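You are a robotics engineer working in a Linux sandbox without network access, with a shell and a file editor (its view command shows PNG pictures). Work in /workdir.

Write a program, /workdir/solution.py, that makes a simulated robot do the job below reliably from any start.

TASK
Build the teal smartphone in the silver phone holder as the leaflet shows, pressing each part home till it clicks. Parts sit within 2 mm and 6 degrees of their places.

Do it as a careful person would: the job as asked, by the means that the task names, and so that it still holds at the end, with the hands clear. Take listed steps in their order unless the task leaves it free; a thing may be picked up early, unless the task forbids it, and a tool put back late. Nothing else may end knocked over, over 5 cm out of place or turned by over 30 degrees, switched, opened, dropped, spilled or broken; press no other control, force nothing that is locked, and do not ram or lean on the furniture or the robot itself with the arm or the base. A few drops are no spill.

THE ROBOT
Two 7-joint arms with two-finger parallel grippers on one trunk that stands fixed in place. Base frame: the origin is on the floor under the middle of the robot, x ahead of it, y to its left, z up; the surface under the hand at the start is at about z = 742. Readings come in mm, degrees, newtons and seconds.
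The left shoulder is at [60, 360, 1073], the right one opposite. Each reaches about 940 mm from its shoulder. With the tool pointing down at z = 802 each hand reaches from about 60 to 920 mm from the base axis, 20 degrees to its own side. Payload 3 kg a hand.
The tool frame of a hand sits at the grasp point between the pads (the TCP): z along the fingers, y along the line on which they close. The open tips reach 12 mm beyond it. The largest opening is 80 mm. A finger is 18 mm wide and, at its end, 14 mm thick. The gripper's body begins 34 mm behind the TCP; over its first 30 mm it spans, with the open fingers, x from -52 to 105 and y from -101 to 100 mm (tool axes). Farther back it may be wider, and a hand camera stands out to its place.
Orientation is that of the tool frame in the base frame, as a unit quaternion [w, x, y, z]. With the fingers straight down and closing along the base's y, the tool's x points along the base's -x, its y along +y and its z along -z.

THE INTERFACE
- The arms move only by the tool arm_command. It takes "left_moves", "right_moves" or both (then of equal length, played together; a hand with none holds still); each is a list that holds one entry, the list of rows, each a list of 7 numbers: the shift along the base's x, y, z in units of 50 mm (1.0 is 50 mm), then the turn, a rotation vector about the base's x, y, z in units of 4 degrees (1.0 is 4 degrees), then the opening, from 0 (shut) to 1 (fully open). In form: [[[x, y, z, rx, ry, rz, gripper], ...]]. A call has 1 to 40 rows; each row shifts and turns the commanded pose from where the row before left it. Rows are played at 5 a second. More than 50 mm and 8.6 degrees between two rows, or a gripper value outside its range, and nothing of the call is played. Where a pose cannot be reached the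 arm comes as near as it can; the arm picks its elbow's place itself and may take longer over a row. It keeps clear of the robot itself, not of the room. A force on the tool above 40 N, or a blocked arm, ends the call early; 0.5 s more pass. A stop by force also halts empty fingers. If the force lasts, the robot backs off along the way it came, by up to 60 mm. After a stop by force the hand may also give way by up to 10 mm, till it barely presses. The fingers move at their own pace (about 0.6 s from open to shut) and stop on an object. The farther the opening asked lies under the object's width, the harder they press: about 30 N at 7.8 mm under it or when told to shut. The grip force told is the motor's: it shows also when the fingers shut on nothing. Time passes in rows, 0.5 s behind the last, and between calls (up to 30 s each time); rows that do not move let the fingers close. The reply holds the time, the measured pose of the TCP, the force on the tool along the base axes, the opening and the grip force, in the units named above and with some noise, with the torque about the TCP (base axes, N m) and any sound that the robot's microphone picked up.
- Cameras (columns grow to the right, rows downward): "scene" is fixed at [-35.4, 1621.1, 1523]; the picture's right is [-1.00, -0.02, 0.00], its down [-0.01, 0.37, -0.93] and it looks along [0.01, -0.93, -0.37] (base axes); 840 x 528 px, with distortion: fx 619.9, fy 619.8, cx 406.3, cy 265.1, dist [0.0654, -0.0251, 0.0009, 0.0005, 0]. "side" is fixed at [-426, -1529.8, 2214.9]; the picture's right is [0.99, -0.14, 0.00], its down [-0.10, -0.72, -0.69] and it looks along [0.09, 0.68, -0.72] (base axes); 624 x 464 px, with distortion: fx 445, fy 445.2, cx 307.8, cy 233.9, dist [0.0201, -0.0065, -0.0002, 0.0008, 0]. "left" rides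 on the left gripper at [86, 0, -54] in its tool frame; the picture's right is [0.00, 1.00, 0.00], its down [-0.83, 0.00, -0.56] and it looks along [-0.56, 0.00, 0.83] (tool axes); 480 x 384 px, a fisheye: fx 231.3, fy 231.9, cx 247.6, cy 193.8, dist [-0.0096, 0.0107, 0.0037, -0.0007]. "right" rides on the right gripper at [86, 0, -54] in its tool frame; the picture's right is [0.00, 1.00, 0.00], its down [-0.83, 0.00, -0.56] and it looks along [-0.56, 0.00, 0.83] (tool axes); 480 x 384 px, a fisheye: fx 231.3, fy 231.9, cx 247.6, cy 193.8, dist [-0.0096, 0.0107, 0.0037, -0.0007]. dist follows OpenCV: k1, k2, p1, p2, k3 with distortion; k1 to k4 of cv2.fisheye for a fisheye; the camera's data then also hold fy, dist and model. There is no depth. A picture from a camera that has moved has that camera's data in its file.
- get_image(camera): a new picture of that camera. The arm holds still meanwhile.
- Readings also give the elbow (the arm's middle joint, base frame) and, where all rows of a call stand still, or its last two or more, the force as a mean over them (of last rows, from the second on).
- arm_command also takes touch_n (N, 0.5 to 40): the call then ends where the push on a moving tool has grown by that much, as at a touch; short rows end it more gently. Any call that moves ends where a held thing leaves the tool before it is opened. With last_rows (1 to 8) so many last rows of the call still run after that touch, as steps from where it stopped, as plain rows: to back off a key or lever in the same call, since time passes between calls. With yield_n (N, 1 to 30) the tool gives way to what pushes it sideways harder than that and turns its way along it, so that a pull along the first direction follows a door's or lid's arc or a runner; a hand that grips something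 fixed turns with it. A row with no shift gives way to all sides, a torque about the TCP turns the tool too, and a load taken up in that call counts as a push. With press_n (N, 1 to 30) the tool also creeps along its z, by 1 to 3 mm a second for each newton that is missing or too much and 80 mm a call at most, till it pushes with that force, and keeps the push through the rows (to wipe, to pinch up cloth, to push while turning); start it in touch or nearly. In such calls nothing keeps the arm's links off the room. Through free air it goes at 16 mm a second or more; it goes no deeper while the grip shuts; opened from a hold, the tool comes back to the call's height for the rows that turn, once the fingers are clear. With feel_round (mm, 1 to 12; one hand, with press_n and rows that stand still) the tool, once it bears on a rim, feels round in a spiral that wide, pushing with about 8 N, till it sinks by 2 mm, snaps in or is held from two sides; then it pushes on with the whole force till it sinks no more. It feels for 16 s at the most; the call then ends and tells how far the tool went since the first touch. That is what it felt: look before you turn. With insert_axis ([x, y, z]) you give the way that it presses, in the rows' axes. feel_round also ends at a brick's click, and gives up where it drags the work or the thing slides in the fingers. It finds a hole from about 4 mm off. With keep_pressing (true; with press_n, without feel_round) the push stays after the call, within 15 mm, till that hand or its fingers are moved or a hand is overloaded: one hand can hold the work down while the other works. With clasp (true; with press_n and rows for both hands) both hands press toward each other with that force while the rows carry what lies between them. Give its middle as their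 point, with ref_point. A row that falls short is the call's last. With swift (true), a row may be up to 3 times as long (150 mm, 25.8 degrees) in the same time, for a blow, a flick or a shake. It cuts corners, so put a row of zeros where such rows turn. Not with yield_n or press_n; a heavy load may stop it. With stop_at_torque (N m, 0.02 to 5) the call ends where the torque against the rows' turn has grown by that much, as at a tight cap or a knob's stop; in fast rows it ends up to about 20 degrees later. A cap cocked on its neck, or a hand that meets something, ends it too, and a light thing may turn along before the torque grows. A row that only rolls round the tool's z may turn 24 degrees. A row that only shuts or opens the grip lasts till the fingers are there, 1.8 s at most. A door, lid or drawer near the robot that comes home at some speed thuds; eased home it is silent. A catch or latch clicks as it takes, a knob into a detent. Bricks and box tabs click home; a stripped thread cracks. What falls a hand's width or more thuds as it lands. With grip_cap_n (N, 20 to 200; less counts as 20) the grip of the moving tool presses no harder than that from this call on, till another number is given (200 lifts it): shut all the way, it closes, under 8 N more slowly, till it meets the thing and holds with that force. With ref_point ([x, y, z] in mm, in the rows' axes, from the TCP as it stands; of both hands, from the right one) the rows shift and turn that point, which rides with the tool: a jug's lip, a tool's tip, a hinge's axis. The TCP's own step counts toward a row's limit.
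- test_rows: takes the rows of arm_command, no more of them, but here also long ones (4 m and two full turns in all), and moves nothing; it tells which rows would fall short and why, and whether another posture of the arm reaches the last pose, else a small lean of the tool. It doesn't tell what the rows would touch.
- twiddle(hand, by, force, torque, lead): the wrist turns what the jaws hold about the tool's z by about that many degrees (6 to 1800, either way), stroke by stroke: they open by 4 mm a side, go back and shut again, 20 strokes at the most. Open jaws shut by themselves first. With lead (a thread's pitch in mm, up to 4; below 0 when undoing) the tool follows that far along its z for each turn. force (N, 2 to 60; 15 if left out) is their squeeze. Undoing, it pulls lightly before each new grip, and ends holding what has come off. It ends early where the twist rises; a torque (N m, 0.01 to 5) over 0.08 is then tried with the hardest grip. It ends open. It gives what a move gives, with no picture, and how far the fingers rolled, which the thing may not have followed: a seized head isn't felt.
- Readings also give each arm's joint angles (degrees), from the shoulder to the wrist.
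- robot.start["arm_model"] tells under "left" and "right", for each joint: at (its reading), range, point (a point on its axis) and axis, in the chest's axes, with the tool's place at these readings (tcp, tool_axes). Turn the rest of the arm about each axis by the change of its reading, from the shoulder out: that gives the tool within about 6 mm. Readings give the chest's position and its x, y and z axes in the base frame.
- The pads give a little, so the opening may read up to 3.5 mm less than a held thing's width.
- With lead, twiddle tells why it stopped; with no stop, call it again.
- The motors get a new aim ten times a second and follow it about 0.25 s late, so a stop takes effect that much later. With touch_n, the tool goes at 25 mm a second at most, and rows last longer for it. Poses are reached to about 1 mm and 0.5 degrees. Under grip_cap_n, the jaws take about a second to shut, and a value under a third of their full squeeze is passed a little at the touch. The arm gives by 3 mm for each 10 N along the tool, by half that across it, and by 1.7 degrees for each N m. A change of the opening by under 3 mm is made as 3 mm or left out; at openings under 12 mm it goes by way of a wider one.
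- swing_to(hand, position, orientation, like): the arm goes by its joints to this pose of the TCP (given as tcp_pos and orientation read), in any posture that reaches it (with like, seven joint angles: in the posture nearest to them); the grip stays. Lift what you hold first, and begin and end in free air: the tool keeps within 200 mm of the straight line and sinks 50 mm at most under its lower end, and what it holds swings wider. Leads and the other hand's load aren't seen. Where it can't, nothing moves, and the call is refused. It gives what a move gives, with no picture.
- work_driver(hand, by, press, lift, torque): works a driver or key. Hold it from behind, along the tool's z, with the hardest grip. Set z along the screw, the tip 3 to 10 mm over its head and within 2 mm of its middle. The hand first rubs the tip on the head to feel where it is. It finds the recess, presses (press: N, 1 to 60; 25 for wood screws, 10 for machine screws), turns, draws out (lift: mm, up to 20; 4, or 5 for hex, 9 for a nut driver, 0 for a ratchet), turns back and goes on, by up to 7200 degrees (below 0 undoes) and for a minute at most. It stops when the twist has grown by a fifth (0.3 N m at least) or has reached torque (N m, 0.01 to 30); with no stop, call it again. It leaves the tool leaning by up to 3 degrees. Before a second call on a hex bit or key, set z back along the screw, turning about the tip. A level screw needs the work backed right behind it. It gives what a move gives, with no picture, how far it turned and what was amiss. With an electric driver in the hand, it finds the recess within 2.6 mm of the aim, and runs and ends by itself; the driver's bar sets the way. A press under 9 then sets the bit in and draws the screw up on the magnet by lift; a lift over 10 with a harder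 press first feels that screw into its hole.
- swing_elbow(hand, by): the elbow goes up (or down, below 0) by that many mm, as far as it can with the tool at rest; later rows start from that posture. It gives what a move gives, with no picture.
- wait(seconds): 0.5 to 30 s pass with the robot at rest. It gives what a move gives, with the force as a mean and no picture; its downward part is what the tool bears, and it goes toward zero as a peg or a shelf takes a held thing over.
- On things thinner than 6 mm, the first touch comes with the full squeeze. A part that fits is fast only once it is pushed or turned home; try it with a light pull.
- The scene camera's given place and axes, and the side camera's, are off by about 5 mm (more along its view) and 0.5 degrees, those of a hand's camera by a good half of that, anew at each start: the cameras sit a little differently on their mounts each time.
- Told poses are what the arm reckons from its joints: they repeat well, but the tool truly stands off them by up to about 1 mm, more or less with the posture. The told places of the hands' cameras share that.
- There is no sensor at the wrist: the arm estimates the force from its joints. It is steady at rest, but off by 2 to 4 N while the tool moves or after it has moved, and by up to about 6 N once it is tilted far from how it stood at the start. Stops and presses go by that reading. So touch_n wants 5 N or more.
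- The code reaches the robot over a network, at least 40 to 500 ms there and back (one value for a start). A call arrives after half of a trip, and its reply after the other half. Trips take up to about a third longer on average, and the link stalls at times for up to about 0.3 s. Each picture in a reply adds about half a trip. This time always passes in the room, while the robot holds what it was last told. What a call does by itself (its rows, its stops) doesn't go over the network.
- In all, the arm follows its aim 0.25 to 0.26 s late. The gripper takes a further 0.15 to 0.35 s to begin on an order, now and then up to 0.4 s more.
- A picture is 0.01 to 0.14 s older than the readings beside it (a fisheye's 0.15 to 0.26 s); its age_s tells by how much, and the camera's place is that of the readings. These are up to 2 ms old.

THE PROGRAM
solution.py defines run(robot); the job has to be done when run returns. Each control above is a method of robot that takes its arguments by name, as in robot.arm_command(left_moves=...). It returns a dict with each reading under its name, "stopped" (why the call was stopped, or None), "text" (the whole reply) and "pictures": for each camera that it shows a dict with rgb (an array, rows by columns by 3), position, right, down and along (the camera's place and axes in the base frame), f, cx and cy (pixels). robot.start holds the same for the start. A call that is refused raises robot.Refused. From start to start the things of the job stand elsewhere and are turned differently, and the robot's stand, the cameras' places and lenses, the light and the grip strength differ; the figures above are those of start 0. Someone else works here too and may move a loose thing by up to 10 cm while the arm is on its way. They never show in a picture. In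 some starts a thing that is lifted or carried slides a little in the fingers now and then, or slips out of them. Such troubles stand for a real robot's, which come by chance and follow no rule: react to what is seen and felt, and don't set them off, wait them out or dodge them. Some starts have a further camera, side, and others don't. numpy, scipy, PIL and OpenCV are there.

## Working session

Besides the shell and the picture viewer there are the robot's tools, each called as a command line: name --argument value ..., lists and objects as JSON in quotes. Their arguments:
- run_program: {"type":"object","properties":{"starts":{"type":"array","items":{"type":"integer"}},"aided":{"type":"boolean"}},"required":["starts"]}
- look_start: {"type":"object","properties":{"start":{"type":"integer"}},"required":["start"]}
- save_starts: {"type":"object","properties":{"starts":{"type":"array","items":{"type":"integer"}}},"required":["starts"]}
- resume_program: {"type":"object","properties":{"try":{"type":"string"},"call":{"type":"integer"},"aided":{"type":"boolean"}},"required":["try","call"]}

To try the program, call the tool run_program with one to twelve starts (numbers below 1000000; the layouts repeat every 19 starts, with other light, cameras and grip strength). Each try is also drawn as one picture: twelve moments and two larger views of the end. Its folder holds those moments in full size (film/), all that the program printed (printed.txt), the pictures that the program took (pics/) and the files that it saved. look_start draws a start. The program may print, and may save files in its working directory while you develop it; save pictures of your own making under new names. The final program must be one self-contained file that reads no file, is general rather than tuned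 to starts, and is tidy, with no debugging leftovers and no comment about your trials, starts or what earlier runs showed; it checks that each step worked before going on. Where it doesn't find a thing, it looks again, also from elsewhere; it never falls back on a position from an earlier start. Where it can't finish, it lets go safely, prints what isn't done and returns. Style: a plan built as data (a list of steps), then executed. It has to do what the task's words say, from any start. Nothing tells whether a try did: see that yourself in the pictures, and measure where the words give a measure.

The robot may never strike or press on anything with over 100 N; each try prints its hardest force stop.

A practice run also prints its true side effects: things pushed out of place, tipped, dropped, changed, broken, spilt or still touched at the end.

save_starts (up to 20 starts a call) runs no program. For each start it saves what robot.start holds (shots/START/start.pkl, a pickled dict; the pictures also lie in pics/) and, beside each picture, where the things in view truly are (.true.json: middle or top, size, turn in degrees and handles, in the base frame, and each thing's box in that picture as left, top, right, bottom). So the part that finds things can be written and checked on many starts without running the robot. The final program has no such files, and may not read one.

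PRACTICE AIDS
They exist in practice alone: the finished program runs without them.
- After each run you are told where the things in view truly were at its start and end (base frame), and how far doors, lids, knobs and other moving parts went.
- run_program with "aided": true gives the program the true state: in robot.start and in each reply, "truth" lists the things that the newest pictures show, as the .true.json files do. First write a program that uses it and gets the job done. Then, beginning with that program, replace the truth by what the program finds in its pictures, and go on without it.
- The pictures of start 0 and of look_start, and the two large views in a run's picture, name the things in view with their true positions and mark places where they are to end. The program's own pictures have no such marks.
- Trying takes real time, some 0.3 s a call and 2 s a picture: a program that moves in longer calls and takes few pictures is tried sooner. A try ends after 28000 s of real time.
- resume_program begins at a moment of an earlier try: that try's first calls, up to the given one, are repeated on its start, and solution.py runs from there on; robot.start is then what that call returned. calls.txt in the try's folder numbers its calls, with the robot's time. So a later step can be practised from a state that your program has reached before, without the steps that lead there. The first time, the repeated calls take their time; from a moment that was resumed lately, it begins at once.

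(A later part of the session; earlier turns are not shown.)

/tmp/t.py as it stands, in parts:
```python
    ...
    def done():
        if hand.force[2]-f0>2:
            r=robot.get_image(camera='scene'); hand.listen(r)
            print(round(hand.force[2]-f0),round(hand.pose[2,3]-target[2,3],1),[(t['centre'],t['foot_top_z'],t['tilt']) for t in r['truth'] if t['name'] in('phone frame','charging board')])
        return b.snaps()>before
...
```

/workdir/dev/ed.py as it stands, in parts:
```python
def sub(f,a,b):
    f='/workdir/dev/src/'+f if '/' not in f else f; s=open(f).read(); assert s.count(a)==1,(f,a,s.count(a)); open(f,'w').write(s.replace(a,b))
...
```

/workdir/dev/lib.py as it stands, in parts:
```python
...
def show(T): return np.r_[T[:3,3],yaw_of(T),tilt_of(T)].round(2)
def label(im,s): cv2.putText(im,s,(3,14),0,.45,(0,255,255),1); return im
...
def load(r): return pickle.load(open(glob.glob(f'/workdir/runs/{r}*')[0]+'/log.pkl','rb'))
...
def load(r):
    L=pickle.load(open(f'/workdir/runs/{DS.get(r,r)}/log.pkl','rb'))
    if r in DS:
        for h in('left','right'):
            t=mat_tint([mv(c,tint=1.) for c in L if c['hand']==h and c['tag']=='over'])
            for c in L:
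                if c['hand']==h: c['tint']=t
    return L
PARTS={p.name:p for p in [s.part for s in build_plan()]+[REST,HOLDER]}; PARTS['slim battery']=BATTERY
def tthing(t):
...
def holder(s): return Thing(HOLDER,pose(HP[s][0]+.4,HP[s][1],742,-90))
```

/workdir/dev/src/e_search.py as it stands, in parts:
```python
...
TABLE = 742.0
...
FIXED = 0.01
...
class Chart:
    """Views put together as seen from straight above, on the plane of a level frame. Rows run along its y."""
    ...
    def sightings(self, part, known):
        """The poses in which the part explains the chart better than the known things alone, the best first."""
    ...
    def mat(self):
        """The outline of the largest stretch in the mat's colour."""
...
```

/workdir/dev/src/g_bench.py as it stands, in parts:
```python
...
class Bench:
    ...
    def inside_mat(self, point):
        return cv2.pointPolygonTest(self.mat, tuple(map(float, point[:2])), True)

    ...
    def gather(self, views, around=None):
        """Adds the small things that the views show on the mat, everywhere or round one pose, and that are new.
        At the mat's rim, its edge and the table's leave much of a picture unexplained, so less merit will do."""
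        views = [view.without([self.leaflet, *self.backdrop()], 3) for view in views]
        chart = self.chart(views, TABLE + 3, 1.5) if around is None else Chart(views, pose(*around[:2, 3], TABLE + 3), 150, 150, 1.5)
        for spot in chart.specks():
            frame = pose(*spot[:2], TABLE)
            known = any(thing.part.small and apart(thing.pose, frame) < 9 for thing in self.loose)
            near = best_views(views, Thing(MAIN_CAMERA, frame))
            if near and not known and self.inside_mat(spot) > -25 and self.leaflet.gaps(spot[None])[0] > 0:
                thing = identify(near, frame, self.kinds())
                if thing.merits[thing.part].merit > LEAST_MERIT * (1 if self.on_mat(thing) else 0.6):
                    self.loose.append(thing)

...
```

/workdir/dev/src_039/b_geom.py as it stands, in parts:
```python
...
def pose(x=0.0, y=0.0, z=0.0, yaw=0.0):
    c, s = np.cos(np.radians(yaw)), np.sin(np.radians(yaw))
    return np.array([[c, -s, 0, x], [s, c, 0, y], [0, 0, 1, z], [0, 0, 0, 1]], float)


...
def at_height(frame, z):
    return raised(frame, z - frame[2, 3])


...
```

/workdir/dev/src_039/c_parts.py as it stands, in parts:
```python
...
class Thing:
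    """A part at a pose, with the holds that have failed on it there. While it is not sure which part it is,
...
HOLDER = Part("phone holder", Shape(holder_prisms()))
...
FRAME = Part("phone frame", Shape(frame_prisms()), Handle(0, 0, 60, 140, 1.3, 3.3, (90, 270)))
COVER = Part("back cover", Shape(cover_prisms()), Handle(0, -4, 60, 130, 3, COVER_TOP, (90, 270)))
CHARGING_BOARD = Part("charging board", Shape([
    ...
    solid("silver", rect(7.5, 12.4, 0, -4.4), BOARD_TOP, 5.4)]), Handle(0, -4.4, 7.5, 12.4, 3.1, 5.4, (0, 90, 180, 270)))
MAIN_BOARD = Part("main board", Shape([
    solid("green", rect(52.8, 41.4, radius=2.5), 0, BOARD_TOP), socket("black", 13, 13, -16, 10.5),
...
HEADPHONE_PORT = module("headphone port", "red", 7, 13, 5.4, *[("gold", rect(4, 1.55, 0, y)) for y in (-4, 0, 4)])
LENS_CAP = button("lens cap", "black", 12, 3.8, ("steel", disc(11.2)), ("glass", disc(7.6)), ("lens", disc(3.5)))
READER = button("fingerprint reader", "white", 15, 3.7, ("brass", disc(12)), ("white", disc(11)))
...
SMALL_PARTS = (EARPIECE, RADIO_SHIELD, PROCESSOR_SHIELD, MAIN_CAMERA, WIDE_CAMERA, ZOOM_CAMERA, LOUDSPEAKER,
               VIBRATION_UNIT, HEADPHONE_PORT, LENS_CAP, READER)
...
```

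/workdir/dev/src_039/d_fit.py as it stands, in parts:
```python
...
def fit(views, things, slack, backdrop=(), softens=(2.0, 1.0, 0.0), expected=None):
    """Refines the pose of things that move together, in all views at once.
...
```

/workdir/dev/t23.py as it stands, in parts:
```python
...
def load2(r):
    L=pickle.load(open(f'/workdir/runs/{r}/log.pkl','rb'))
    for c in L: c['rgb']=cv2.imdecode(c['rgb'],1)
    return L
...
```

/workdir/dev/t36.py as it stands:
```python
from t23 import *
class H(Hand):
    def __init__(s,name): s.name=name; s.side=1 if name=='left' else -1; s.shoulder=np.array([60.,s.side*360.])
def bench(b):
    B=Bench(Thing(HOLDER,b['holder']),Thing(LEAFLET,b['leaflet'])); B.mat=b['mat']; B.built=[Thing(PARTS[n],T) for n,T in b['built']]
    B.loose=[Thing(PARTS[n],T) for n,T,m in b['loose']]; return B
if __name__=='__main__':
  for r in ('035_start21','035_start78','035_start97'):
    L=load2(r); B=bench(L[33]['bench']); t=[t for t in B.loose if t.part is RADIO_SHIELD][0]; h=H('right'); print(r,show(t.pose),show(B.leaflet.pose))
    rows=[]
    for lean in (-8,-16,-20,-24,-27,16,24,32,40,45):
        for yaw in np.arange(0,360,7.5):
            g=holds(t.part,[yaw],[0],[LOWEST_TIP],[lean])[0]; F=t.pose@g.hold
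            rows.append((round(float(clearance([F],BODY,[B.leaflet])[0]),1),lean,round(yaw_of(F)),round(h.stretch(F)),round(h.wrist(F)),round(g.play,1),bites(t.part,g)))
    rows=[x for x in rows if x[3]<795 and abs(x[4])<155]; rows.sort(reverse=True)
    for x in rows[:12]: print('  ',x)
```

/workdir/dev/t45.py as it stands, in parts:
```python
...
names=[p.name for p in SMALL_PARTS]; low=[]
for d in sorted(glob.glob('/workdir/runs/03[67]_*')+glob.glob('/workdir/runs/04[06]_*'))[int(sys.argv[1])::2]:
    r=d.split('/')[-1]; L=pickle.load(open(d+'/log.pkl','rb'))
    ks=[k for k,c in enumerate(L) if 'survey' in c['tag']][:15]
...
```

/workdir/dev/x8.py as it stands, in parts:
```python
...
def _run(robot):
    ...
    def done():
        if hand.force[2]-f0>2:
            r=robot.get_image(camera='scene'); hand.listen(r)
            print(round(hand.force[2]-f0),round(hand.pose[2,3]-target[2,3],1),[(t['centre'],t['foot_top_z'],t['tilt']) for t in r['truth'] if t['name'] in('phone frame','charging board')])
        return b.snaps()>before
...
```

```bash
cd /workdir/dev; cat > t46.py <<'E'
from t36 import *
names=[p.name for p in SMALL_PARTS]+['slim battery','back cover','phone frame','main board','charging board']
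for d in sorted(glob.glob('/workdir/runs/03[1467]_*')+glob.glob('/workdir/runs/04[06]_*')):
    try: L=pickle.load(open(d+'/log.pkl','rb'))
    except Exception: continue
    if len(L)<100 or not L[40].get('truth'): continue
    r=d.split('/')[-1]; B=bench(L[40]['bench']); h=B.holder.pose[:2,3]; first={}; handled=set(); done=set()
    for k,c in enumerate(L):
        if c['load']: handled.add(c['load'][0])
        for t in c['truth'] or []:
            n=t['name']
            if n not in names or n=='lens cap': continue
            p=np.array(t['centre'][:2]); first.setdefault(n,p)
            if n.replace('slim ','') not in handled and n not in done and 35<np.hypot(*(p-first[n]))<125:
                done.add(n); print(r,k,n,'from',(first[n]-h).round(),'to',(p-h).round(),'in %.0f'%B.inside_mat(p),'z',t['foot_top_z'][0],t['tilt'],'during',c['step'])
print(B.mat.reshape(-1,2).min(0)-h,B.mat.reshape(-1,2).max(0)-h)
E
python t46.py
```

```text
031_start24 35 charging board from [-138.  128.] to [-115.  220.] in 78 z 742.0 0 during phone frame
031_start27 61 radio shield from [-53. -57.] to [-64. -97.] in 130 z 742.0 0 during radio shield
031_start28 37 vibration unit from [-29. 100.] to [ 30. 136.] in 222 z 742.0 0 during charging board
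031_start29 99 headphone port from [-200. -271.] to [-134. -198.] in 58 z 742.0 0 during headphone port
031_start31 67 processor shield from [61. 58.] to [-22. 117.] in 172 z 742.0 0 during processor shield
034_start21 55 earpiece from [-187.  182.] to [-135.  123.] in 58 z 742.0 0 during earpiece
034_start21 64 radio shield from [ 189. -228.] to [ 229. -195.] in 108 z 742.0 0 during radio shield
034_start26 100 loudspeaker from [  -1. -213.] to [ -40. -179.] in 153 z 742.0 0 during zoom camera
034_start26 164 fingerprint reader from [-128. -208.] to [ -96. -154.] in 97 z 742.0 180 during lens cap
034_start33 91 wide camera from [ -48. -244.] to [   8. -217.] in 198 z 742.0 180 during processor shield
034_start33 139 headphone port from [  76. -217.] to [  39. -120.] in 232 z 742.0 0 during vibration unit
034_start41 63 processor shield from [83. 64.] to [ -6. 116.] in 187 z 742.0 0 during radio shield
034_start47 57 radio shield from [ -23. -130.] to [ -59. -120.] in 134 z 742.0 0 during earpiece
034_start47 75 wide camera from [  56. -233.] to [  82. -170.] in 245 z 742.0 0 during processor shield
034_start49 146 headphone port from [  -4. -117.] to [ -63. -183.] in 131 z 742.0 0 during vibration unit
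034_start52 10 charging board from [-98. -46.] to [-147.  -31.] in 46 z 742.0 0 during None
034_start52 131 loudspeaker from [  84. -103.] to [  13. -204.] in 206 z 742.0 180 during zoom camera
036_start58 49 earpiece from [ -11. -257.] to [-103. -288.] in 89 z 742.0 0 during earpiece
036_start60 67 processor shield from [85. 64.] to [ -5. 115.] in 189 z 742.0 0 during processor shield
036_start62 35 charging board from [-138.  129.] to [-117.  216.] in 76 z 742.0 0 during phone frame
036_start65 57 radio shield from [-51. -57.] to [-65. -97.] in 128 z 742.0 0 during radio shield
036_start65 97 vibration unit from [ 7. 60.] to [-100.   99.] in 93 z 742.0 0 during vibration unit
036_start67 99 headphone port from [-202. -270.] to [-136. -199.] in 58 z 742.0 0 during headphone port
036_start69 33 charging board from [-153.  119.] to [-181.  153.] in 12 z 742.0 0 during phone frame
036_start69 82 processor shield from [59. 60.] to [-21. 120.] in 172 z 742.0 0 during processor shield
036_start97 51 earpiece from [-187.  182.] to [-137.  123.] in 57 z 742.0 0 during earpiece
037_start128 31 phone frame from [-86. 369.] to [-42. 323.] in 92 z 742.0 0 during phone frame
037_start128 41 charging board from [-98. -46.] to [ -79. -100.] in 113 z 742.0 0 during phone frame
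037_start130 69 wide camera from [   1. -304.] to [  77. -287.] in 128 z 742.0 0 during wide camera
037_start132 43 charging board from [-45. 285.] to [-41. 198.] in 153 z 742.0 0 during charging board
037_start135 51 earpiece from [-188.  182.] to [-142.  139.] in 52 z 742.0 0 during earpiece
037_start143 61 processor shield from [-155. -236.] to [ -92. -241.] in 100 z 742.0 0 during processor shield
037_start143 103 headphone port from [-201. -269.] to [-141. -179.] in 51 z 742.0 0 during headphone port
037_start154 57 earpiece from [-188.  182.] to [-140.  140.] in 53 z 742.0 0 during earpieceTraceback (most recent call last):
  File "/workdir/dev/t46.py", line 15, in <module>
    done.add(n); print(r,k,n,'from',(first[n]-h).round(),'to',(p-h).round(),'in %.0f'%B.inside_mat(p),'z',t['foot_top_z'][0],t['tilt'],'during',c['step'])
                                                                                      ~~~~~~~~~~~~^^^
  File "/workdir/dev/src/g_bench.py", line 41, in inside_mat
    return cv2.pointPolygonTest(self.mat, tuple(map(float, point[:2])), True)
           ~~~~~~~~~~~~~~~~~~~~^^^^^^^^^^^^^^^^^^^^^^^^^^^^^^^^^^^^^^^^^^^^^^
cv2.error: OpenCV(4.12.0) /io/opencv/modules/imgproc/src/geometry.cpp:105: error: (-215:Assertion failed) total >= 0 && (depth == CV_32S || depth == CV_32F) in function 'pointPolygonTest'
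```

```bash
cd /workdir/dev; python - <<'E'
from ed import *
sub('g_bench.py','self.inside_mat(spot) > -25 and','self.inside_mat(spot) > -20 and')
E
sh mk.sh; rm -rf src_047; cp -r src src_047
```

```text
(no output)
```

run_program --starts '[313,314,315,316,317,318,319,321,323,325,327,328]' --aided true

```text
start 313: the program ran to its end; ended at 976 s after 465 calls; force stops 0; side effects: none; picture: runs/047_start313/film.png
truly, at the start (base frame, mm): phone frame middle [617.0, 386.0, 745.0], turned -81.0 degrees; main board middle [763.0, 223.0, 756.0], turned -104.0 degrees; charging board middle [576.0, 298.0, 755.0], turned -63.0 degrees; processor shield middle [787.0, -386.0, 744.0], turned -72.0 degrees; radio shield middle [656.0, -110.0, 744.0], turned 144.0 degrees; earpiece middle [552.0, -77.0, 745.0], turned -44.0 degrees; main camera middle [561.0, -17.0, 745.0], turned 14.0 degrees; wide camera middle [735.0, -212.0, 745.0], turned -93.0 degrees; zoom camera middle [509.0, -290.0, 745.0], turned 164.0 degrees; loudspeaker middle [541.0, -213.0, 745.0], turned 163.0 degrees; vibration unit middle [649.0, 120.0, 744.0], turned -151.0 degrees; slim battery middle [784.0, 310.0, 756.0], turned -104.0 degrees; back cover middle [585.0, 268.0, 748.0], turned -115.0 degrees; lens cap middle [606.0, -261.0, 744.0], turned 99.0 degrees; lens cap middle [575.0, 186.0, 744.0], turned -172.0 degrees; lens cap middle [536.0, 28.0, 744.0], turned -7.0 degrees
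truly, at the end (base frame, mm): phone frame middle [680.0, 21.0, 759.0], turned -90.0 degrees; main board middle [716.0, 21.0, 762.0], turned -90.0 degrees; charging board middle [625.0, 21.0, 762.0], turned -90.0 degrees; processor shield middle [877.0, -421.0, 742.0], turned -25.0 degrees; radio shield middle [705.0, 5.0, 763.0], turned 90.0 degrees; earpiece middle [742.0, 21.0, 762.0], turned -90.0 degrees; main camera middle [561.0, -17.0, 745.0], turned 14.0 degrees; wide camera middle [735.0, -212.0, 745.0], turned -93.0 degrees; zoom camera middle [509.0, -290.0, 745.0], turned 164.0 degrees; loudspeaker middle [541.0, -213.0, 745.0], turned 163.0 degrees; vibration unit middle [649.0, 120.0, 744.0], turned -151.0 degrees; headphone port middle [811.0, -36.0, 745.0], turned 17.0 degrees; slim battery middle [784.0, 310.0, 756.0], turned -104.0 degrees; back cover middle [585.0, 268.0, 748.0], turned -115.0 degrees; lens cap middle [606.0, -261.0, 744.0], turned 99.0 degrees; lens cap middle [575.0, 186.0, 744.0], turned -172.0 degrees
charging board: the left hand was stopped: stopped in row 3 (left hand): the held thing left the tool; the commanded pose is now the measured one; trying again
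processor shield: there is no way to grip the processor shield; trying again
processor shield: there is no way to grip the processor shield; trying again
processor shield: there is no way to grip the processor shield; trying again
processor shield: there is no way to grip the processor shield; trying again
processor shield: there is no way to grip the processor shield; trying again
processor shield: there is no way to grip the processor shield; trying again
processor shield: there is no way to grip the processor shield; trying again
processor shield: there is no way to grip the processor shield; trying again
processor shield: there is no way to grip the processor shield; trying again
processor shield: there is no way to grip the processor shield; trying again
processor shield: there is no way to grip the processor shield; trying again
processor shield: there is no way to grip the processor shield; trying again
processor shield: there is no way to grip the processor shield; trying again
processor shield: there is no way to grip the processor shield; trying again
Giving up: the processor shield did not go home
Not fitted: processor shield, wide camera, main camera, zoom camera, loudspeaker, vibration unit, headphone port, battery, back cover, lens cap, lens cap, lens cap, fingerprint reader
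phon:6 char:13 main:6 earp:6 radi:6 {'snap': 4} t 975.4 real 1121 cpu 159

start 314: the program ran to its end; ended at 1736 s after 1076 calls; force stops 0; side effects: none; picture: runs/047_start314/film.png
truly, at the start (base frame, mm): phone frame middle [450.0, 143.0, 745.0], turned -95.0 degrees; main board middle [592.0, 194.0, 756.0], turned -87.0 degrees; charging board middle [413.0, -117.0, 745.0], turned -63.0 degrees; processor shield middle [376.0, -267.0, 744.0], turned -3.0 degrees; radio shield middle [437.0, -243.0, 744.0], turned 42.0 degrees; earpiece middle [518.0, 51.0, 745.0], turned 30.0 degrees; main camera middle [566.0, -181.0, 745.0], turned -102.0 degrees; wide camera middle [514.0, -120.0, 745.0], turned 69.0 degrees; zoom camera middle [559.0, -149.0, 745.0], turned -79.0 degrees; loudspeaker middle [532.0, -316.0, 745.0], turned -59.0 degrees; vibration unit middle [591.0, -148.0, 744.0], turned -151.0 degrees; headphone port middle [330.0, -300.0, 744.0], turned 115.0 degrees; slim battery middle [587.0, 284.0, 756.0], turned -87.0 degrees; back cover middle [493.0, 302.0, 748.0], turned -3.0 degrees; lens cap middle [357.0, -126.0, 744.0], turned -171.0 degrees; lens cap middle [370.0, -35.0, 744.0], turned 160.0 degrees
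truly, at the end (base frame, mm): phone frame middle [530.0, -30.0, 759.0], turned -90.0 degrees; main board middle [566.0, -30.0, 762.0], turned -90.0 degrees; charging board middle [475.0, -30.0, 762.0], turned -90.0 degrees; main camera middle [577.0, -14.0, 764.0], turned -91.0 degrees; zoom camera middle [577.0, -46.0, 764.0], turned -90.0 degrees; slim battery middle [516.0, -30.0, 762.0], turned -91.0 degrees; back cover middle [530.0, -30.0, 765.0], turned -90.0 degrees; lens cap middle [577.0, -46.0, 772.0], turned -169.0 degrees; lens cap middle [577.0, -30.0, 772.0], turned -174.0 degrees; lens cap middle [577.0, -14.0, 772.0], turned 63.0 degrees; fingerprint reader middle [546.0, -30.0, 772.0], turned -96.0 degrees; cleaning caddy middle [385.0, 615.0, 757.0], turned -90.0 degrees; dust brush middle [565.0, 525.0, 793.0], turned -90.0 degrees
The phone is built.
phon:6 char:6 main:6 earp:6 radi:6 proc:6 wide:6 main:6 zoom:6 loud:6 vibr:6 head:8 batt:6 back:6 lens:6 lens:6 lens:6 fing:6 {'snap': 17} t 1735.8 real 1829 cpu 200

start 315: the program ran to its end; ended at 1918 s after 1150 calls; force stops 0; side effects: none; picture: runs/047_start315/film.png
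truly, at the start (base frame, mm): phone frame middle [611.0, 132.0, 745.0], turned -12.0 degrees; main board middle [756.0, 209.0, 756.0], turned -100.0 degrees; charging board middle [666.0, 58.0, 745.0], turned 143.0 degrees; processor shield middle [591.0, -179.0, 744.0], turned -45.0 degrees; radio shield middle [754.0, -107.0, 744.0], turned 158.0 degrees; earpiece middle [572.0, 34.0, 745.0], turned -74.0 degrees; main camera middle [788.0, -277.0, 745.0], turned 157.0 degrees; zoom camera middle [531.0, 16.0, 745.0], turned 163.0 degrees; loudspeaker middle [554.0, -240.0, 745.0], turned 160.0 degrees; vibration unit middle [623.0, -277.0, 744.0], turned 102.0 degrees; headphone port middle [676.0, -148.0, 745.0], turned -19.0 degrees; slim battery middle [772.0, 297.0, 756.0], turned -100.0 degrees; back cover middle [579.0, 303.0, 748.0], turned -135.0 degrees; lens cap middle [516.0, -210.0, 744.0], turned 143.0 degrees; fingerprint reader middle [719.0, -129.0, 744.0], turned -116.0 degrees; board rest middle [756.0, 209.0, 747.0], turned -100.0 degrees
truly, at the end (base frame, mm): phone frame middle [680.0, -30.0, 759.0], turned -90.0 degrees; main board middle [716.0, -30.0, 762.0], turned -90.0 degrees; charging board middle [625.0, -30.0, 762.0], turned -90.0 degrees; main camera middle [726.0, -14.0, 764.0], turned 179.0 degrees; wide camera middle [726.0, -30.0, 764.0], turned 1.0 degrees; zoom camera middle [727.0, -46.0, 764.0], turned 90.0 degrees; slim battery middle [666.0, -30.0, 762.0], turned -90.0 degrees; back cover middle [680.0, -30.0, 765.0], turned -90.0 degrees; lens cap middle [726.0, -30.0, 772.0], turned 100.0 degrees; lens cap middle [726.0, -14.0, 772.0], turned 16.0 degrees; fingerprint reader middle [696.0, -30.0, 772.0],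 turned -132.0 degrees; cleaning caddy middle [535.0, 615.0, 757.0], turned -90.0 degrees; dust brush middle [715.0, 525.0, 793.0], turned -90.0 degrees; swab tube middle [717.0, 585.0, 784.0], turned -90.0 degrees; spray cap middle [720.0, 650.0, 756.0], turned -90.0 degrees
lens cap: the right hand was stopped: stopped in row 7 (right hand): the held thing left the tool; the commanded pose is now the measured one; trying again
The phone is built.
phon:10 char:10 main:6 earp:6 radi:6 proc:6 wide:6 main:6 zoom:6 loud:6 vibr:6 head:8 batt:6 back:6 lens:13 lens:6 lens:6 fing:6 {'snap': 17} t 1918.4 real 2038 cpu 196

start 316: the program ran to its end; ended at 1947 s after 1127 calls; force stops 0; side effects: none; picture: runs/047_start316/film.png
truly, at the start (base frame, mm): phone frame middle [508.0, 35.0, 745.0], turned -94.0 degrees; main board middle [643.0, 171.0, 756.0], turned -95.0 degrees; charging board middle [428.0, 39.0, 748.0], turned -112.0 degrees; processor shield middle [640.0, -20.0, 744.0], turned 34.0 degrees; radio shield middle [630.0, -310.0, 744.0], turned -12.0 degrees; earpiece middle [715.0, -212.0, 745.0], turned 80.0 degrees; main camera middle [640.0, -223.0, 745.0], turned 79.0 degrees; wide camera middle [596.0, -154.0, 745.0], turned -128.0 degrees; zoom camera middle [404.0, -423.0, 745.0], turned -36.0 degrees; loudspeaker middle [591.0, -222.0, 745.0], turned -164.0 degrees; vibration unit middle [398.0, -148.0, 744.0], turned -84.0 degrees; headphone port middle [569.0, -166.0, 745.0], turned 3.0 degrees; slim battery middle [651.0, 261.0, 756.0], turned -95.0 degrees; back cover middle [491.0, 175.0, 748.0], turned 125.0 degrees; lens cap middle [571.0, -276.0, 744.0], turned 50.0 degrees; lens cap middle [632.0,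 -165.0, 744.0], turned 22.0 degrees
truly, at the end (base frame, mm): phone frame middle [580.0, -80.0, 759.0], turned -90.0 degrees; main board middle [616.0, -80.0, 762.0], turned -90.0 degrees; charging board middle [525.0, -80.0, 762.0], turned -90.0 degrees; main camera middle [626.0, -64.0, 764.0], turned 88.0 degrees; wide camera middle [626.0, -80.0, 764.0], turned 180.0 degrees; zoom camera middle [626.0, -96.0, 764.0], turned 90.0 degrees; slim battery middle [566.0, -80.0, 762.0], turned -90.0 degrees; back cover middle [580.0, -80.0, 765.0], turned -90.0 degrees; lens cap middle [626.0, -80.0, 772.0], turned 75.0 degrees; lens cap middle [626.0, -64.0, 772.0], turned 32.0 degrees; lens cap middle [626.0, -96.0, 772.0], turned -177.0 degrees; fingerprint reader middle [596.0, -80.0, 772.0], turned -29.0 degrees; cleaning caddy middle [435.0, 565.0, 757.0], turned -90.0 degrees; swab tube middle [617.0, 535.0, 784.0], turned -90.0 degrees; dust brush middle [615.0, 475.0, 793.0], turned -90.0 degrees; screen cleaner bottle middle [620.0, 665.0, 791.0], turned -90.0 degrees
charging board: the left hand was stopped: stopped in row 5 (left hand): the held thing left the tool; the commanded pose is now the measured one; trying again
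The phone is built.
phon:10 char:19 main:6 earp:6 radi:6 proc:8 wide:6 main:6 zoom:6 loud:6 vibr:6 head:6 batt:6 back:6 lens:6 lens:6 lens:6 fing:6 {'snap': 17} t 1946.9 real 1998 cpu 225

start 317: the program ran to its end; ended at 1817 s after 1039 calls; force stops 0; side effects: none; picture: runs/047_start317/film.png
truly, at the start (base frame, mm): phone frame middle [399.0, 156.0, 745.0], turned -159.0 degrees; main board middle [627.0, 279.0, 756.0], turned -95.0 degrees; charging board middle [606.0, 98.0, 745.0], turned -152.0 degrees; processor shield middle [565.0, -62.0, 744.0], turned 165.0 degrees; radio shield middle [365.0, -31.0, 744.0], turned 109.0 degrees; earpiece middle [492.0, -241.0, 745.0], turned 50.0 degrees; main camera middle [538.0, -143.0, 745.0], turned 129.0 degrees; wide camera middle [381.0, -337.0, 745.0], turned -176.0 degrees; zoom camera middle [486.0, 108.0, 745.0], turned -96.0 degrees; loudspeaker middle [379.0, 6.0, 745.0], turned 133.0 degrees; vibration unit middle [579.0, -235.0, 744.0], turned 127.0 degrees; headphone port middle [515.0, 145.0, 745.0], turned -169.0 degrees; slim battery middle [634.0, 368.0, 756.0], turned -95.0 degrees; back cover middle [404.0, 326.0, 748.0], turned 154.0 degrees; lens cap middle [625.0, -202.0, 744.0], turned -158.0 degrees; lens cap middle [548.0, -319.0, 744.0], turned -49.0 degrees
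truly, at the end (base frame, mm): phone frame middle [530.0, 20.0, 759.0], turned -90.0 degrees; main camera middle [577.0, 36.0, 764.0], turned -179.0 degrees; zoom camera middle [577.0, 4.0, 764.0], turned -91.0 degrees; back cover middle [530.0, 20.0, 765.0], turned -90.0 degrees; lens cap middle [577.0, 4.0, 772.0], turned -96.0 degrees; lens cap middle [577.0, 36.0, 772.0], turned -8.0 degrees; lens cap middle [577.0, 20.0, 772.0], turned -170.0 degrees; fingerprint reader middle [546.0, 20.0, 772.0], turned -108.0 degrees; cleaning caddy middle [385.0, 665.0, 757.0], turned -90.0 degrees; dust brush middle [565.0, 575.0, 793.0], turned -90.0 degrees; swab tube middle [567.0, 635.0, 784.0], turned -90.0 degrees; spray cap middle [570.0, 700.0, 756.0], turned -90.0 degrees; screen cleaner bottle middle [570.0, 765.0, 791.0], turned -90.0 degrees
The phone is built.
phon:6 char:6 main:6 earp:6 radi:6 proc:6 wide:6 main:6 zoom:8 loud:6 vibr:6 head:6 batt:6 back:6 lens:6 lens:6 lens:6 fing:6 {'snap': 17} t 1816.9 real 1841 cpu 191

start 318: the program ran to its end; ended at 1735 s after 1092 calls; force stops 0; side effects: none; picture: runs/047_start318/film.png
truly, at the start (base frame, mm): phone frame middle [444.0, 339.0, 745.0], turned -92.0 degrees; main board middle [604.0, 229.0, 756.0], turned -105.0 degrees; charging board middle [431.0, -76.0, 750.0], turned -29.0 degrees; processor shield middle [581.0, -301.0, 744.0], turned 39.0 degrees; radio shield middle [381.0, -121.0, 744.0], turned 69.0 degrees; earpiece middle [546.0, -159.0, 745.0], turned -157.0 degrees; main camera middle [571.0, -121.0, 745.0], turned -31.0 degrees; wide camera middle [482.0, -275.0, 745.0], turned -49.0 degrees; zoom camera middle [649.0, 53.0, 745.0], turned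 -22.0 degrees; loudspeaker middle [613.0, -134.0, 745.0], turned 47.0 degrees; vibration unit middle [347.0, -363.0, 744.0], turned 63.0 degrees; headphone port middle [606.0, -247.0, 745.0], turned -55.0 degrees; slim battery middle [627.0, 316.0, 756.0], turned -105.0 degrees; back cover middle [423.0, 69.0, 748.0], turned 119.0 degrees; lens cap middle [503.0, -143.0, 744.0], turned 34.0 degrees; lens cap middle [646.0, -57.0, 744.0], turned -61.0 degrees
truly, at the end (base frame, mm): phone frame middle [530.0, -30.0, 759.0], turned -90.0 degrees; main board middle [566.0, -30.0, 762.0], turned -90.0 degrees; charging board middle [475.0, -30.0, 762.0], turned -90.0 degrees; slim battery middle [516.0, -30.0, 762.0], turned -89.0 degrees; back cover middle [530.0, -30.0, 765.0], turned -90.0 degrees; lens cap middle [576.0, -46.0, 772.0], turned 60.0 degrees; lens cap middle [576.0, -30.0, 772.0], turned -123.0 degrees; lens cap middle [576.0, -14.0, 772.0], turned 99.0 degrees; fingerprint reader middle [546.0, -30.0, 772.0], turned -98.0 degrees; cleaning caddy middle [385.0, 615.0, 757.0], turned -90.0 degrees; dust brush middle [565.0, 525.0, 793.0], turned -90.0 degrees; swab tube middle [567.0, 585.0, 784.0], turned -90.0 degrees; spray cap middle [570.0, 650.0, 756.0], turned -90.0 degrees; screen cleaner bottle middle [570.0, 715.0, 791.0], turned -90.0 degrees
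The phone is built.
phon:10 char:6 main:6 earp:6 radi:6 proc:6 wide:10 main:6 zoom:6 loud:6 vibr:6 head:6 batt:6 back:6 lens:6 lens:6 lens:6 fing:6 {'snap': 17} t 1735.3 real 1835 cpu 212

start 319: the program ran to its end; ended at 2229 s after 1143 calls; force stops 0; side effects: none; picture: runs/047_start319/film.png
truly, at the start (base frame, mm): phone frame middle [602.0, 28.0, 745.0], turned 121.0 degrees; main board middle [749.0, 181.0, 756.0], turned -84.0 degrees; charging board middle [608.0, -147.0, 745.0], turned 156.0 degrees; processor shield middle [621.0, -269.0, 744.0], turned 18.0 degrees; radio shield middle [802.0, -270.0, 744.0], turned 63.0 degrees; earpiece middle [510.0, -338.0, 745.0], turned 157.0 degrees; main camera middle [635.0, -306.0, 745.0], turned 166.0 degrees; wide camera middle [595.0, -329.0, 745.0], turned -66.0 degrees; zoom camera middle [502.0, -96.0, 745.0], turned 102.0 degrees; loudspeaker middle [740.0, -194.0, 745.0], turned -171.0 degrees; vibration unit middle [692.0, -224.0, 744.0], turned 2.0 degrees; headphone port middle [497.0, -261.0, 745.0], turned 24.0 degrees; slim battery middle [740.0, 271.0, 756.0], turned -84.0 degrees; back cover middle [617.0, 234.0, 748.0], turned -1.0 degrees; lens cap middle [664.0, -398.0, 744.0], turned -5.0 degrees; lens cap middle [546.0, -246.0, 744.0], turned 163.0 degrees
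truly, at the end (base frame, mm): phone frame middle [680.0, -80.0, 759.0], turned -90.0 degrees; main board middle [716.0, -80.0, 762.0], turned -90.0 degrees; charging board middle [625.0, -80.0, 762.0], turned -90.0 degrees; main camera middle [726.0, -64.0, 764.0], turned -180.0 degrees; wide camera middle [726.0, -80.0, 764.0], turned -90.0 degrees; zoom camera middle [726.0, -96.0, 764.0], turned 90.0 degrees; loudspeaker middle [625.0, -66.0, 764.0], turned -90.0 degrees; slim battery middle [666.0, -80.0, 762.0], turned -91.0 degrees; back cover middle [680.0, -80.0, 765.0], turned -90.0 degrees; lens cap middle [726.0, -80.0, 772.0], turned 22.0 degrees; lens cap middle [726.0, -96.0, 772.0], turned -65.0 degrees; fingerprint reader middle [696.0, -80.0, 772.0], turned -144.0 degrees; cleaning caddy middle [535.0, 565.0, 757.0], turned -90.0 degrees; swab tube middle [717.0, 535.0, 784.0], turned -90.0 degrees; dust brush middle [715.0, 475.0, 793.0], turned -90.0 degrees; screen cleaner bottle middle [720.0, 665.0, 791.0], turned -90.0 degrees
The phone is built.
phon:10 char:6 main:8 earp:6 radi:6 proc:6 wide:6 main:6 zoom:6 loud:6 vibr:6 head:6 batt:6 back:6 lens:6 lens:6 lens:8 fing:6 {'snap': 17} t 2228.9 real 2182 cpu 201

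start 321: the program ran to its end; ended at 88 s after 66 calls; force stops 0; side effects: none; picture: runs/047_start321/film.png
truly, at the start (base frame, mm): phone frame middle [568.0, 283.0, 745.0], turned 145.0 degrees; main board middle [688.0, 171.0, 756.0], turned -88.0 degrees; charging board middle [510.0, 142.0, 756.0], turned 60.0 degrees; processor shield middle [471.0, -221.0, 744.0], turned -24.0 degrees; radio shield middle [534.0, -194.0, 744.0], turned 41.0 degrees; earpiece middle [458.0, -123.0, 745.0], turned 175.0 degrees; main camera middle [501.0, -35.0, 745.0], turned -2.0 degrees; wide camera middle [536.0, -388.0, 745.0], turned 66.0 degrees; zoom camera middle [673.0, -386.0, 745.0], turned 78.0 degrees; loudspeaker middle [662.0, -190.0, 745.0], turned 165.0 degrees; vibration unit middle [680.0, -157.0, 744.0], turned 17.0 degrees; slim battery middle [684.0, 261.0, 756.0], turned -88.0 degrees; back cover middle [520.0, 149.0, 748.0], turned -80.0 degrees; lens cap middle [576.0, -251.0, 744.0], turned 13.0 degrees; lens cap middle [431.0, -285.0, 743.0], turned -134.0 degrees; fingerprint reader middle [508.0, -337.0, 744.0], turned -64.0 degrees
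truly, at the end (base frame, mm): phone frame middle [568.0, 283.0, 745.0], turned 145.0 degrees; main board middle [688.0, 171.0, 756.0], turned -88.0 degrees; charging board middle [510.0, 142.0, 756.0], turned 60.0 degrees; processor shield middle [471.0, -221.0, 744.0], turned -24.0 degrees; radio shield middle [534.0, -194.0, 744.0], turned 41.0 degrees; earpiece middle [458.0, -123.0, 745.0], turned 175.0 degrees; main camera middle [501.0, -35.0, 745.0], turned -2.0 degrees; wide camera middle [536.0, -388.0, 745.0], turned 66.0 degrees; zoom camera middle [673.0, -386.0, 745.0], turned 78.0 degrees; loudspeaker middle [662.0, -190.0, 745.0], turned 165.0 degrees; slim battery middle [684.0, 261.0, 756.0], turned -88.0 degrees; back cover middle [520.0, 149.0, 748.0], turned -80.0 degrees; lens cap middle [576.0, -251.0, 744.0], turned 13.0 degrees; lens cap middle [431.0, -285.0, 743.0], turned -134.0 degrees; fingerprint reader middle [508.0, -337.0, 744.0], turned -64.0 degrees; board rest middle [688.0, 171.0, 747.0], turned -88.0 degrees
the holder was not found; trying again
the holder was not found; trying again
the holder was not found; trying again
Giving up: could not prepare
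Not fitted: phone frame, charging board, main board, earpiece, radio shield, processor shield, wide camera, main camera, zoom camera, loudspeaker, vibration unit, headphone port, battery, back cover, lens cap, lens cap, lens cap, fingerprint reader
 {} t 87.4 real 122 cpu 25

start 323: the program ran to its end; ended at 1580 s after 1018 calls; force stops 0; side effects: none; picture: runs/047_start323/film.png
truly, at the start (base frame, mm): phone frame middle [537.0, 46.0, 745.0], turned -97.0 degrees; main board middle [718.0, 179.0, 756.0], turned -106.0 degrees; charging board middle [566.0, 235.0, 745.0], turned 33.0 degrees; processor shield middle [515.0, -375.0, 744.0], turned -106.0 degrees; radio shield middle [669.0, -393.0, 744.0], turned -179.0 degrees; earpiece middle [647.0, -242.0, 745.0], turned 136.0 degrees; main camera middle [757.0, -155.0, 745.0], turned 26.0 degrees; wide camera middle [555.0, -247.0, 745.0], turned -16.0 degrees; zoom camera middle [609.0, -263.0, 745.0], turned -68.0 degrees; loudspeaker middle [467.0, -417.0, 745.0], turned -18.0 degrees; vibration unit middle [531.0, -307.0, 744.0], turned -51.0 degrees; headphone port middle [477.0, -24.0, 745.0], turned 63.0 degrees; slim battery middle [743.0, 265.0, 756.0], turned -106.0 degrees; back cover middle [508.0, 150.0, 748.0], turned -100.0 degrees; lens cap middle [511.0, -189.0, 744.0], turned -142.0 degrees; lens cap middle [556.0, -383.0, 744.0], turned 98.0 degrees
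truly, at the end (base frame, mm): phone frame middle [630.0, -80.0, 759.0], turned -90.0 degrees; main board middle [666.0, -80.0, 762.0], turned -90.0 degrees; charging board middle [575.0, -80.0, 762.0], turned -91.0 degrees; processor shield middle [656.0, -64.0, 763.0], turned -91.0 degrees; main camera middle [677.0, -64.0, 764.0], turned 90.0 degrees; zoom camera middle [676.0, -96.0, 764.0], turned -91.0 degrees; loudspeaker middle [575.0, -65.0, 764.0], turned 90.0 degrees; slim battery middle [616.0, -80.0, 762.0], turned -90.0 degrees; back cover middle [630.0, -80.0, 765.0], turned -90.0 degrees; lens cap middle [676.0, -80.0, 772.0], turned -120.0 degrees; lens cap middle [676.0, -96.0, 772.0], turned 126.0 degrees; fingerprint reader middle [646.0, -80.0, 772.0], turned -29.0 degrees; cleaning caddy middle [485.0, 565.0, 757.0], turned -90.0 degrees; swab tube middle [667.0, 535.0, 784.0], turned -90.0 degrees; dust brush middle [665.0, 475.0, 793.0], turned -90.0 degrees; screen cleaner bottle middle [670.0, 665.0, 791.0], turned -90.0 degrees
The phone is built.
phon:6 char:6 main:6 earp:6 radi:6 proc:6 wide:6 main:6 zoom:6 loud:6 vibr:6 head:6 batt:6 back:6 lens:6 lens:6 lens:6 fing:6 {'snap': 17} t 1579.8 real 1785 cpu 185

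start 325: the program ran to its end; ended at 1858 s after 1214 calls; force stops 0; side effects: none; picture: runs/047_start325/film.png
truly, at the start (base frame, mm): phone frame middle [580.0, 172.0, 745.0], turned 120.0 degrees; main board middle [737.0, 28.0, 756.0], turned -87.0 degrees; charging board middle [511.0, -102.0, 745.0], turned 4.0 degrees; processor shield middle [540.0, -463.0, 744.0], turned 56.0 degrees; earpiece middle [493.0, 2.0, 745.0], turned -83.0 degrees; main camera middle [522.0, -171.0, 745.0], turned 63.0 degrees; wide camera middle [589.0, -470.0, 745.0], turned 24.0 degrees; zoom camera middle [708.0, -314.0, 745.0], turned 48.0 degrees; loudspeaker middle [536.0, -353.0, 745.0], turned -179.0 degrees; vibration unit middle [589.0, -60.0, 744.0], turned -1.0 degrees; headphone port middle [604.0, -598.0, 745.0], turned -41.0 degrees; slim battery middle [733.0, 118.0, 756.0], turned -87.0 degrees; back cover middle [618.0, 33.0, 748.0], turned 82.0 degrees; lens cap middle [756.0, -489.0, 744.0], turned -11.0 degrees; lens cap middle [481.0, -423.0, 743.0], turned 23.0 degrees; lens cap middle [561.0, -530.0, 744.0], turned 84.0 degrees
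truly, at the end (base frame, mm): phone frame middle [680.0, -180.0, 759.0], turned -90.0 degrees; main board middle [716.0, -180.0, 762.0], turned -90.0 degrees; charging board middle [625.0, -180.0, 762.0], turned -90.0 degrees; processor shield middle [706.0, -164.0, 763.0], turned 91.0 degrees; radio shield middle [705.0, -196.0, 763.0], turned 90.0 degrees; earpiece middle [742.0, -180.0, 762.0], turned -90.0 degrees; main camera middle [727.0, -164.0, 764.0], turned 90.0 degrees; wide camera middle [726.0, -180.0, 764.0], turned -1.0 degrees; zoom camera middle [726.0, -196.0, 764.0], turned 90.0 degrees; loudspeaker middle [625.0, -165.0, 764.0], turned -90.0 degrees; vibration unit middle [625.0, -189.0, 763.0], turned 89.0 degrees; headphone port middle [625.0, -200.0, 763.0], turned -90.0 degrees; slim battery middle [666.0, -180.0, 762.0], turned -90.0 degrees; back cover middle [680.0, -180.0, 765.0], turned -90.0 degrees; cleaning caddy middle [535.0, 465.0, 757.0], turned -90.0 degrees; screen cleaner bottle middle [720.0, 565.0, 791.0], turned -90.0 degrees
battery: the left hand was stopped: stopped in row 4 (left hand): the force on the tool changed by as much as was asked; the commanded pose now lies on the row's line, as far along as the tool got; trying again
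The phone is built.
phon:6 char:6 main:6 earp:6 radi:8 proc:6 wide:6 main:6 zoom:6 loud:6 vibr:6 head:8 batt:8 back:16 lens:6 lens:6 lens:8 fing:6 {'snap': 17} t 1857.9 real 2011 cpu 210

start 327: the program ran to its end; ended at 1783 s after 1144 calls; force stops 0; side effects: none; picture: runs/047_start327/film.png
truly, at the start (base frame, mm): phone frame middle [369.0, 19.0, 745.0], turned -165.0 degrees; main board middle [620.0, 120.0, 756.0], turned -94.0 degrees; charging board middle [515.0, 16.0, 745.0], turned -177.0 degrees; processor shield middle [434.0, -253.0, 744.0], turned 177.0 degrees; radio shield middle [551.0, -390.0, 744.0], turned 108.0 degrees; earpiece middle [467.0, 27.0, 745.0], turned -111.0 degrees; main camera middle [461.0, -378.0, 745.0], turned 83.0 degrees; wide camera middle [485.0, -214.0, 745.0], turned 137.0 degrees; zoom camera middle [656.0, -74.0, 745.0], turned 7.0 degrees; loudspeaker middle [379.0, -149.0, 745.0], turned 87.0 degrees; vibration unit middle [656.0, -110.0, 744.0], turned 54.0 degrees; headphone port middle [449.0, -337.0, 745.0], turned -52.0 degrees; slim battery middle [626.0, 210.0, 756.0], turned -94.0 degrees; back cover middle [500.0, 157.0, 748.0], turned 2.0 degrees; lens cap middle [572.0, -163.0, 744.0], turned 45.0 degrees; lens cap middle [356.0, -289.0, 744.0], turned 6.0 degrees
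truly, at the end (base frame, mm): phone frame middle [530.0, -80.0, 759.0], turned -90.0 degrees; main board middle [566.0, -80.0, 762.0], turned -90.0 degrees; charging board middle [475.0, -80.0, 762.0], turned -90.0 degrees; main camera middle [576.0, -64.0, 764.0], turned 90.0 degrees; wide camera middle [576.0, -80.0, 764.0], turned 90.0 degrees; zoom camera middle [576.0, -96.0, 764.0], turned 90.0 degrees; loudspeaker middle [475.0, -66.0, 764.0], turned 90.0 degrees; slim battery middle [516.0, -80.0, 762.0], turned -90.0 degrees; back cover middle [530.0, -80.0, 765.0], turned -90.0 degrees; lens cap middle [576.0, -64.0, 772.0], turned 64.0 degrees; lens cap middle [576.0, -80.0, 772.0], turned 29.0 degrees; fingerprint reader middle [546.0, -80.0, 772.0], turned -110.0 degrees; cleaning caddy middle [385.0, 565.0, 757.0], turned -90.0 degrees; swab tube middle [567.0, 535.0, 784.0], turned -90.0 degrees; dust brush middle [565.0, 475.0, 793.0], turned -90.0 degrees; screen cleaner bottle middle [570.0, 665.0, 791.0], turned -90.0 degrees
processor shield: it slid in the fingers; trying again
The phone is built.
phon:6 char:6 main:6 earp:6 radi:6 proc:10 wide:6 main:6 zoom:6 loud:6 vibr:8 head:6 batt:6 back:6 lens:6 lens:6 lens:8 fing:6 {'snap': 17} t 1782.8 real 1936 cpu 232

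start 328: the program ran to its end; ended at 1688 s after 1109 calls; force stops 1, the hardest at 40 N; side effects: none; picture: runs/047_start328/film.png
truly, at the start (base frame, mm): phone frame middle [415.0, -47.0, 745.0], turned -88.0 degrees; main board middle [571.0, 32.0, 756.0], turned -76.0 degrees; charging board middle [392.0, -51.0, 749.0], turned -32.0 degrees; processor shield middle [325.0, -223.0, 742.0], turned -98.0 degrees; radio shield middle [359.0, -305.0, 744.0], turned 86.0 degrees; earpiece middle [362.0, -449.0, 745.0], turned 33.0 degrees; main camera middle [436.0, -365.0, 745.0], turned 22.0 degrees; wide camera middle [406.0, -467.0, 745.0], turned 12.0 degrees; zoom camera middle [422.0, -304.0, 745.0], turned -50.0 degrees; loudspeaker middle [517.0, -326.0, 745.0], turned 80.0 degrees; vibration unit middle [405.0, -130.0, 744.0], turned -125.0 degrees; headphone port middle [402.0, -350.0, 745.0], turned 14.0 degrees; slim battery middle [550.0, 120.0, 756.0], turned -76.0 degrees; back cover middle [425.0, 151.0, 748.0], turned -66.0 degrees; lens cap middle [347.0, -185.0, 744.0], turned -77.0 degrees; lens cap middle [655.0, -473.0, 744.0], turned 149.0 degrees
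truly, at the end (base frame, mm): phone frame middle [530.0, -179.0, 759.0], turned -90.0 degrees; main board middle [566.0, -179.0, 762.0], turned -90.0 degrees; charging board middle [475.0, -179.0, 762.0], turned -90.0 degrees; processor shield middle [555.0, -164.0, 763.0], turned 90.0 degrees; radio shield middle [555.0, -195.0, 763.0], turned 90.0 degrees; main camera middle [576.0, -163.0, 764.0], turned 90.0 degrees; wide camera middle [576.0, -179.0, 764.0], turned 0.0 degrees; zoom camera middle [576.0, -195.0, 764.0], turned -90.0 degrees; loudspeaker middle [475.0, -165.0, 764.0], turned 90.0 degrees; vibration unit middle [475.0, -189.0, 763.0], turned -91.0 degrees; headphone port middle [475.0, -200.0, 763.0], turned 91.0 degrees; slim battery middle [516.0, -179.0, 762.0], turned -90.0 degrees; back cover middle [530.0, -179.0, 765.0], turned -90.0 degrees; lens cap middle [576.0, -195.0, 772.0], turned -66.0 degrees; lens cap middle [576.0, -163.0, 772.0], turned -160.0 degrees; lens cap middle [576.0, -179.0, 772.0], turned 105.0 degrees
processor shield: the right hand was stopped: stopped in row 2 (right hand): the force on the tool passed its limit at 40 N (the readings are from after the stop); the commanded pose is now the measured one; trying again
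The phone is built.
phon:10 char:6 main:6 earp:6 radi:6 proc:10 wide:6 main:6 zoom:6 loud:6 vibr:6 head:6 batt:6 back:6 lens:6 lens:6 lens:6 fing:6 {'snap': 17} t 1687.8 real 1815 cpu 219
```

```bash
cd /workdir/dev; cat > t47.py <<'E'
from t36 import *
L=load2('047_start321'); print(len(L),[ (c['hand'],np.round(c['tint'],2).tolist()) for c in L[:12]])
ims=[label(L[k]['rgb'][:,:,::-1].copy(),'%d'%k) for k in (0,1,2,3)]
cv2.imwrite('/workdir/v/a.png',np.vstack([np.hstack(ims[:2]),np.hstack(ims[2:])]))
for n in (4,10):
    V=[mv(c,tint=L[10 if c['hand']=='left' else 12]['tint']) for c in L[:n]]
    S=Chart(V, pose(600, -50, TABLE + 9), 560, 760, 3).sightings(HOLDER, [])[:6]
    for s in S:
        f=fit(V, [Thing(HOLDER, at_height(s.pose, TABLE))], (10, 10, FIXED, FIXED, FIXED, 8)); print(n,round(s.merit,2),show(s.pose),show(f.pose),round(f.score,2),round(f.likeness,2))
    f=fit(V, [Thing(HOLDER, pose(630,-80,TABLE,-90))], (10, 10, FIXED, FIXED, FIXED, 8)); print('true',show(f.pose),round(f.score,2),round(f.likeness,2))
E
python t47.py; awk '/== proc/,0' ../runs/047_start313/events.txt | head -8 | cut -c1-250
```

```text
30 [('left', [1.0, 1.0, 1.0]), ('left', [1.0, 1.0, 1.0]), ('right', [1.0, 1.0, 1.0]), ('right', [1.0, 1.0, 1.0]), ('left', [0.86, 0.81, 0.74]), ('left', [0.86, 0.81, 0.74]), ('left', [0.86, 0.81, 0.74]), ('right', [0.89, 0.92, 0.88]), ('right', [0.89, 0.92, 0.88]), ('right', [0.89, 0.92, 0.88]), ('left', [1.05, 0.99, 0.91]), ('left', [1.05, 0.99, 0.91])]
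4 0.85 [623. -82. 751. -90.   0.] [622.04 -81.88 741.99 -90.07   0.  ] 0.44 0.05
4 0.24 [389. 329. 751.   0.   0.] [392.02 332.22 742.    -0.1    0.  ] 0.1 -0.25
4 0.22 [392. 134. 751.   0.   0.] [394.34 135.3  742.     0.22   0.  ] 0.12 -0.39
4 0.21 [383.  -1. 751. 180.   0.] [ 378.35   -5.53  742.   -179.88    0.  ] 0.45 -0.54
4 0.2 [ 383. -133.  751.  180.    0.] [ 383.4  -132.1   742.   -179.73    0.  ] 0.06 -0.58
4 0.2 [392. 206. 751. 180.   0.] [ 393.87  205.88  742.   -179.92    0.  ] 0.12 -0.36
true [622.05 -81.87 741.99 -90.07   0.  ] 0.44 0.05
10 0.86 [623. -82. 751. -90.   0.] [622.37 -82.22 741.98 -90.1    0.01] 0.44 0.01
10 0.21 [395. 251. 751. 180.   0.] [ 395.82  250.26  742.   -179.55    0.  ] 0.18 -0.38
10 0.2 [395. 221. 751. 180.   0.] [ 395.83  221.76  742.   -179.99    0.  ] 0.17 -0.38
10 0.2 [395. 128. 751.   0.   0.] [395.93 127.44 742.    -0.23   0.  ] 0.08 -0.51
10 0.2 [395. 329. 751.   0.   0.] [393.83 331.02 742.     0.33   0.  ] 0.08 -0.41
10 0.19 [386.   5. 751. 180.   0.] [ 378.8     3.35  742.   -179.82    0.  ] 0.31 -0.69
true [622.37 -82.22 741.98 -90.1    0.01] 0.44 0.01
68 == processor shield t 796.5 real 945 n 328
70   measure right proces > fingerprint reader False [-8.24, -3.84, 0.0] [787.5, -393.3, 741.8, 2.9, 0.0] ([632.0, -178.0], 742.0, 0.0, 0)
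74   seek processor shield [875.7, -420.8, 742.0, 154.4, 0.0] [([877.0, -421.0], 740.0, -25.0, 0)]
76   measure right proces > processor shield True [1.6, 1.01, 0.0] [876.5, -421.4, 742.0, 155.3, 0.0] ([877.0, -421.0], 740.0, -25.0, 0)
78   measure right proces > processor shield True [-0.09, -0.07, 0.0] [876.9, -421.2, 742.0, 155.2, 0.0] ([877.0, -421.0], 740.0, -25.0, 0)
80   measure right proces > processor shield True [-0.05, -0.02, 0.0] [877.1, -421.1, 742.0, 155.2, 0.0] ([877.0, -421.0], 740.0, -25.0, 0)
82   measure right proces > processor shield True [-0.12, -0.1, 0.0] [876.7, -421.3, 742.0, 155.0, 0.0] ([877.0, -421.0], 740.0, -25.0, 0)
84   measure right proces > processor shield True [-0.09, -0.07, 0.0] [876.8, -421.3, 742.0, 155.5, 0.0] ([877.0, -421.0], 740.0, -25.0, 0)
```

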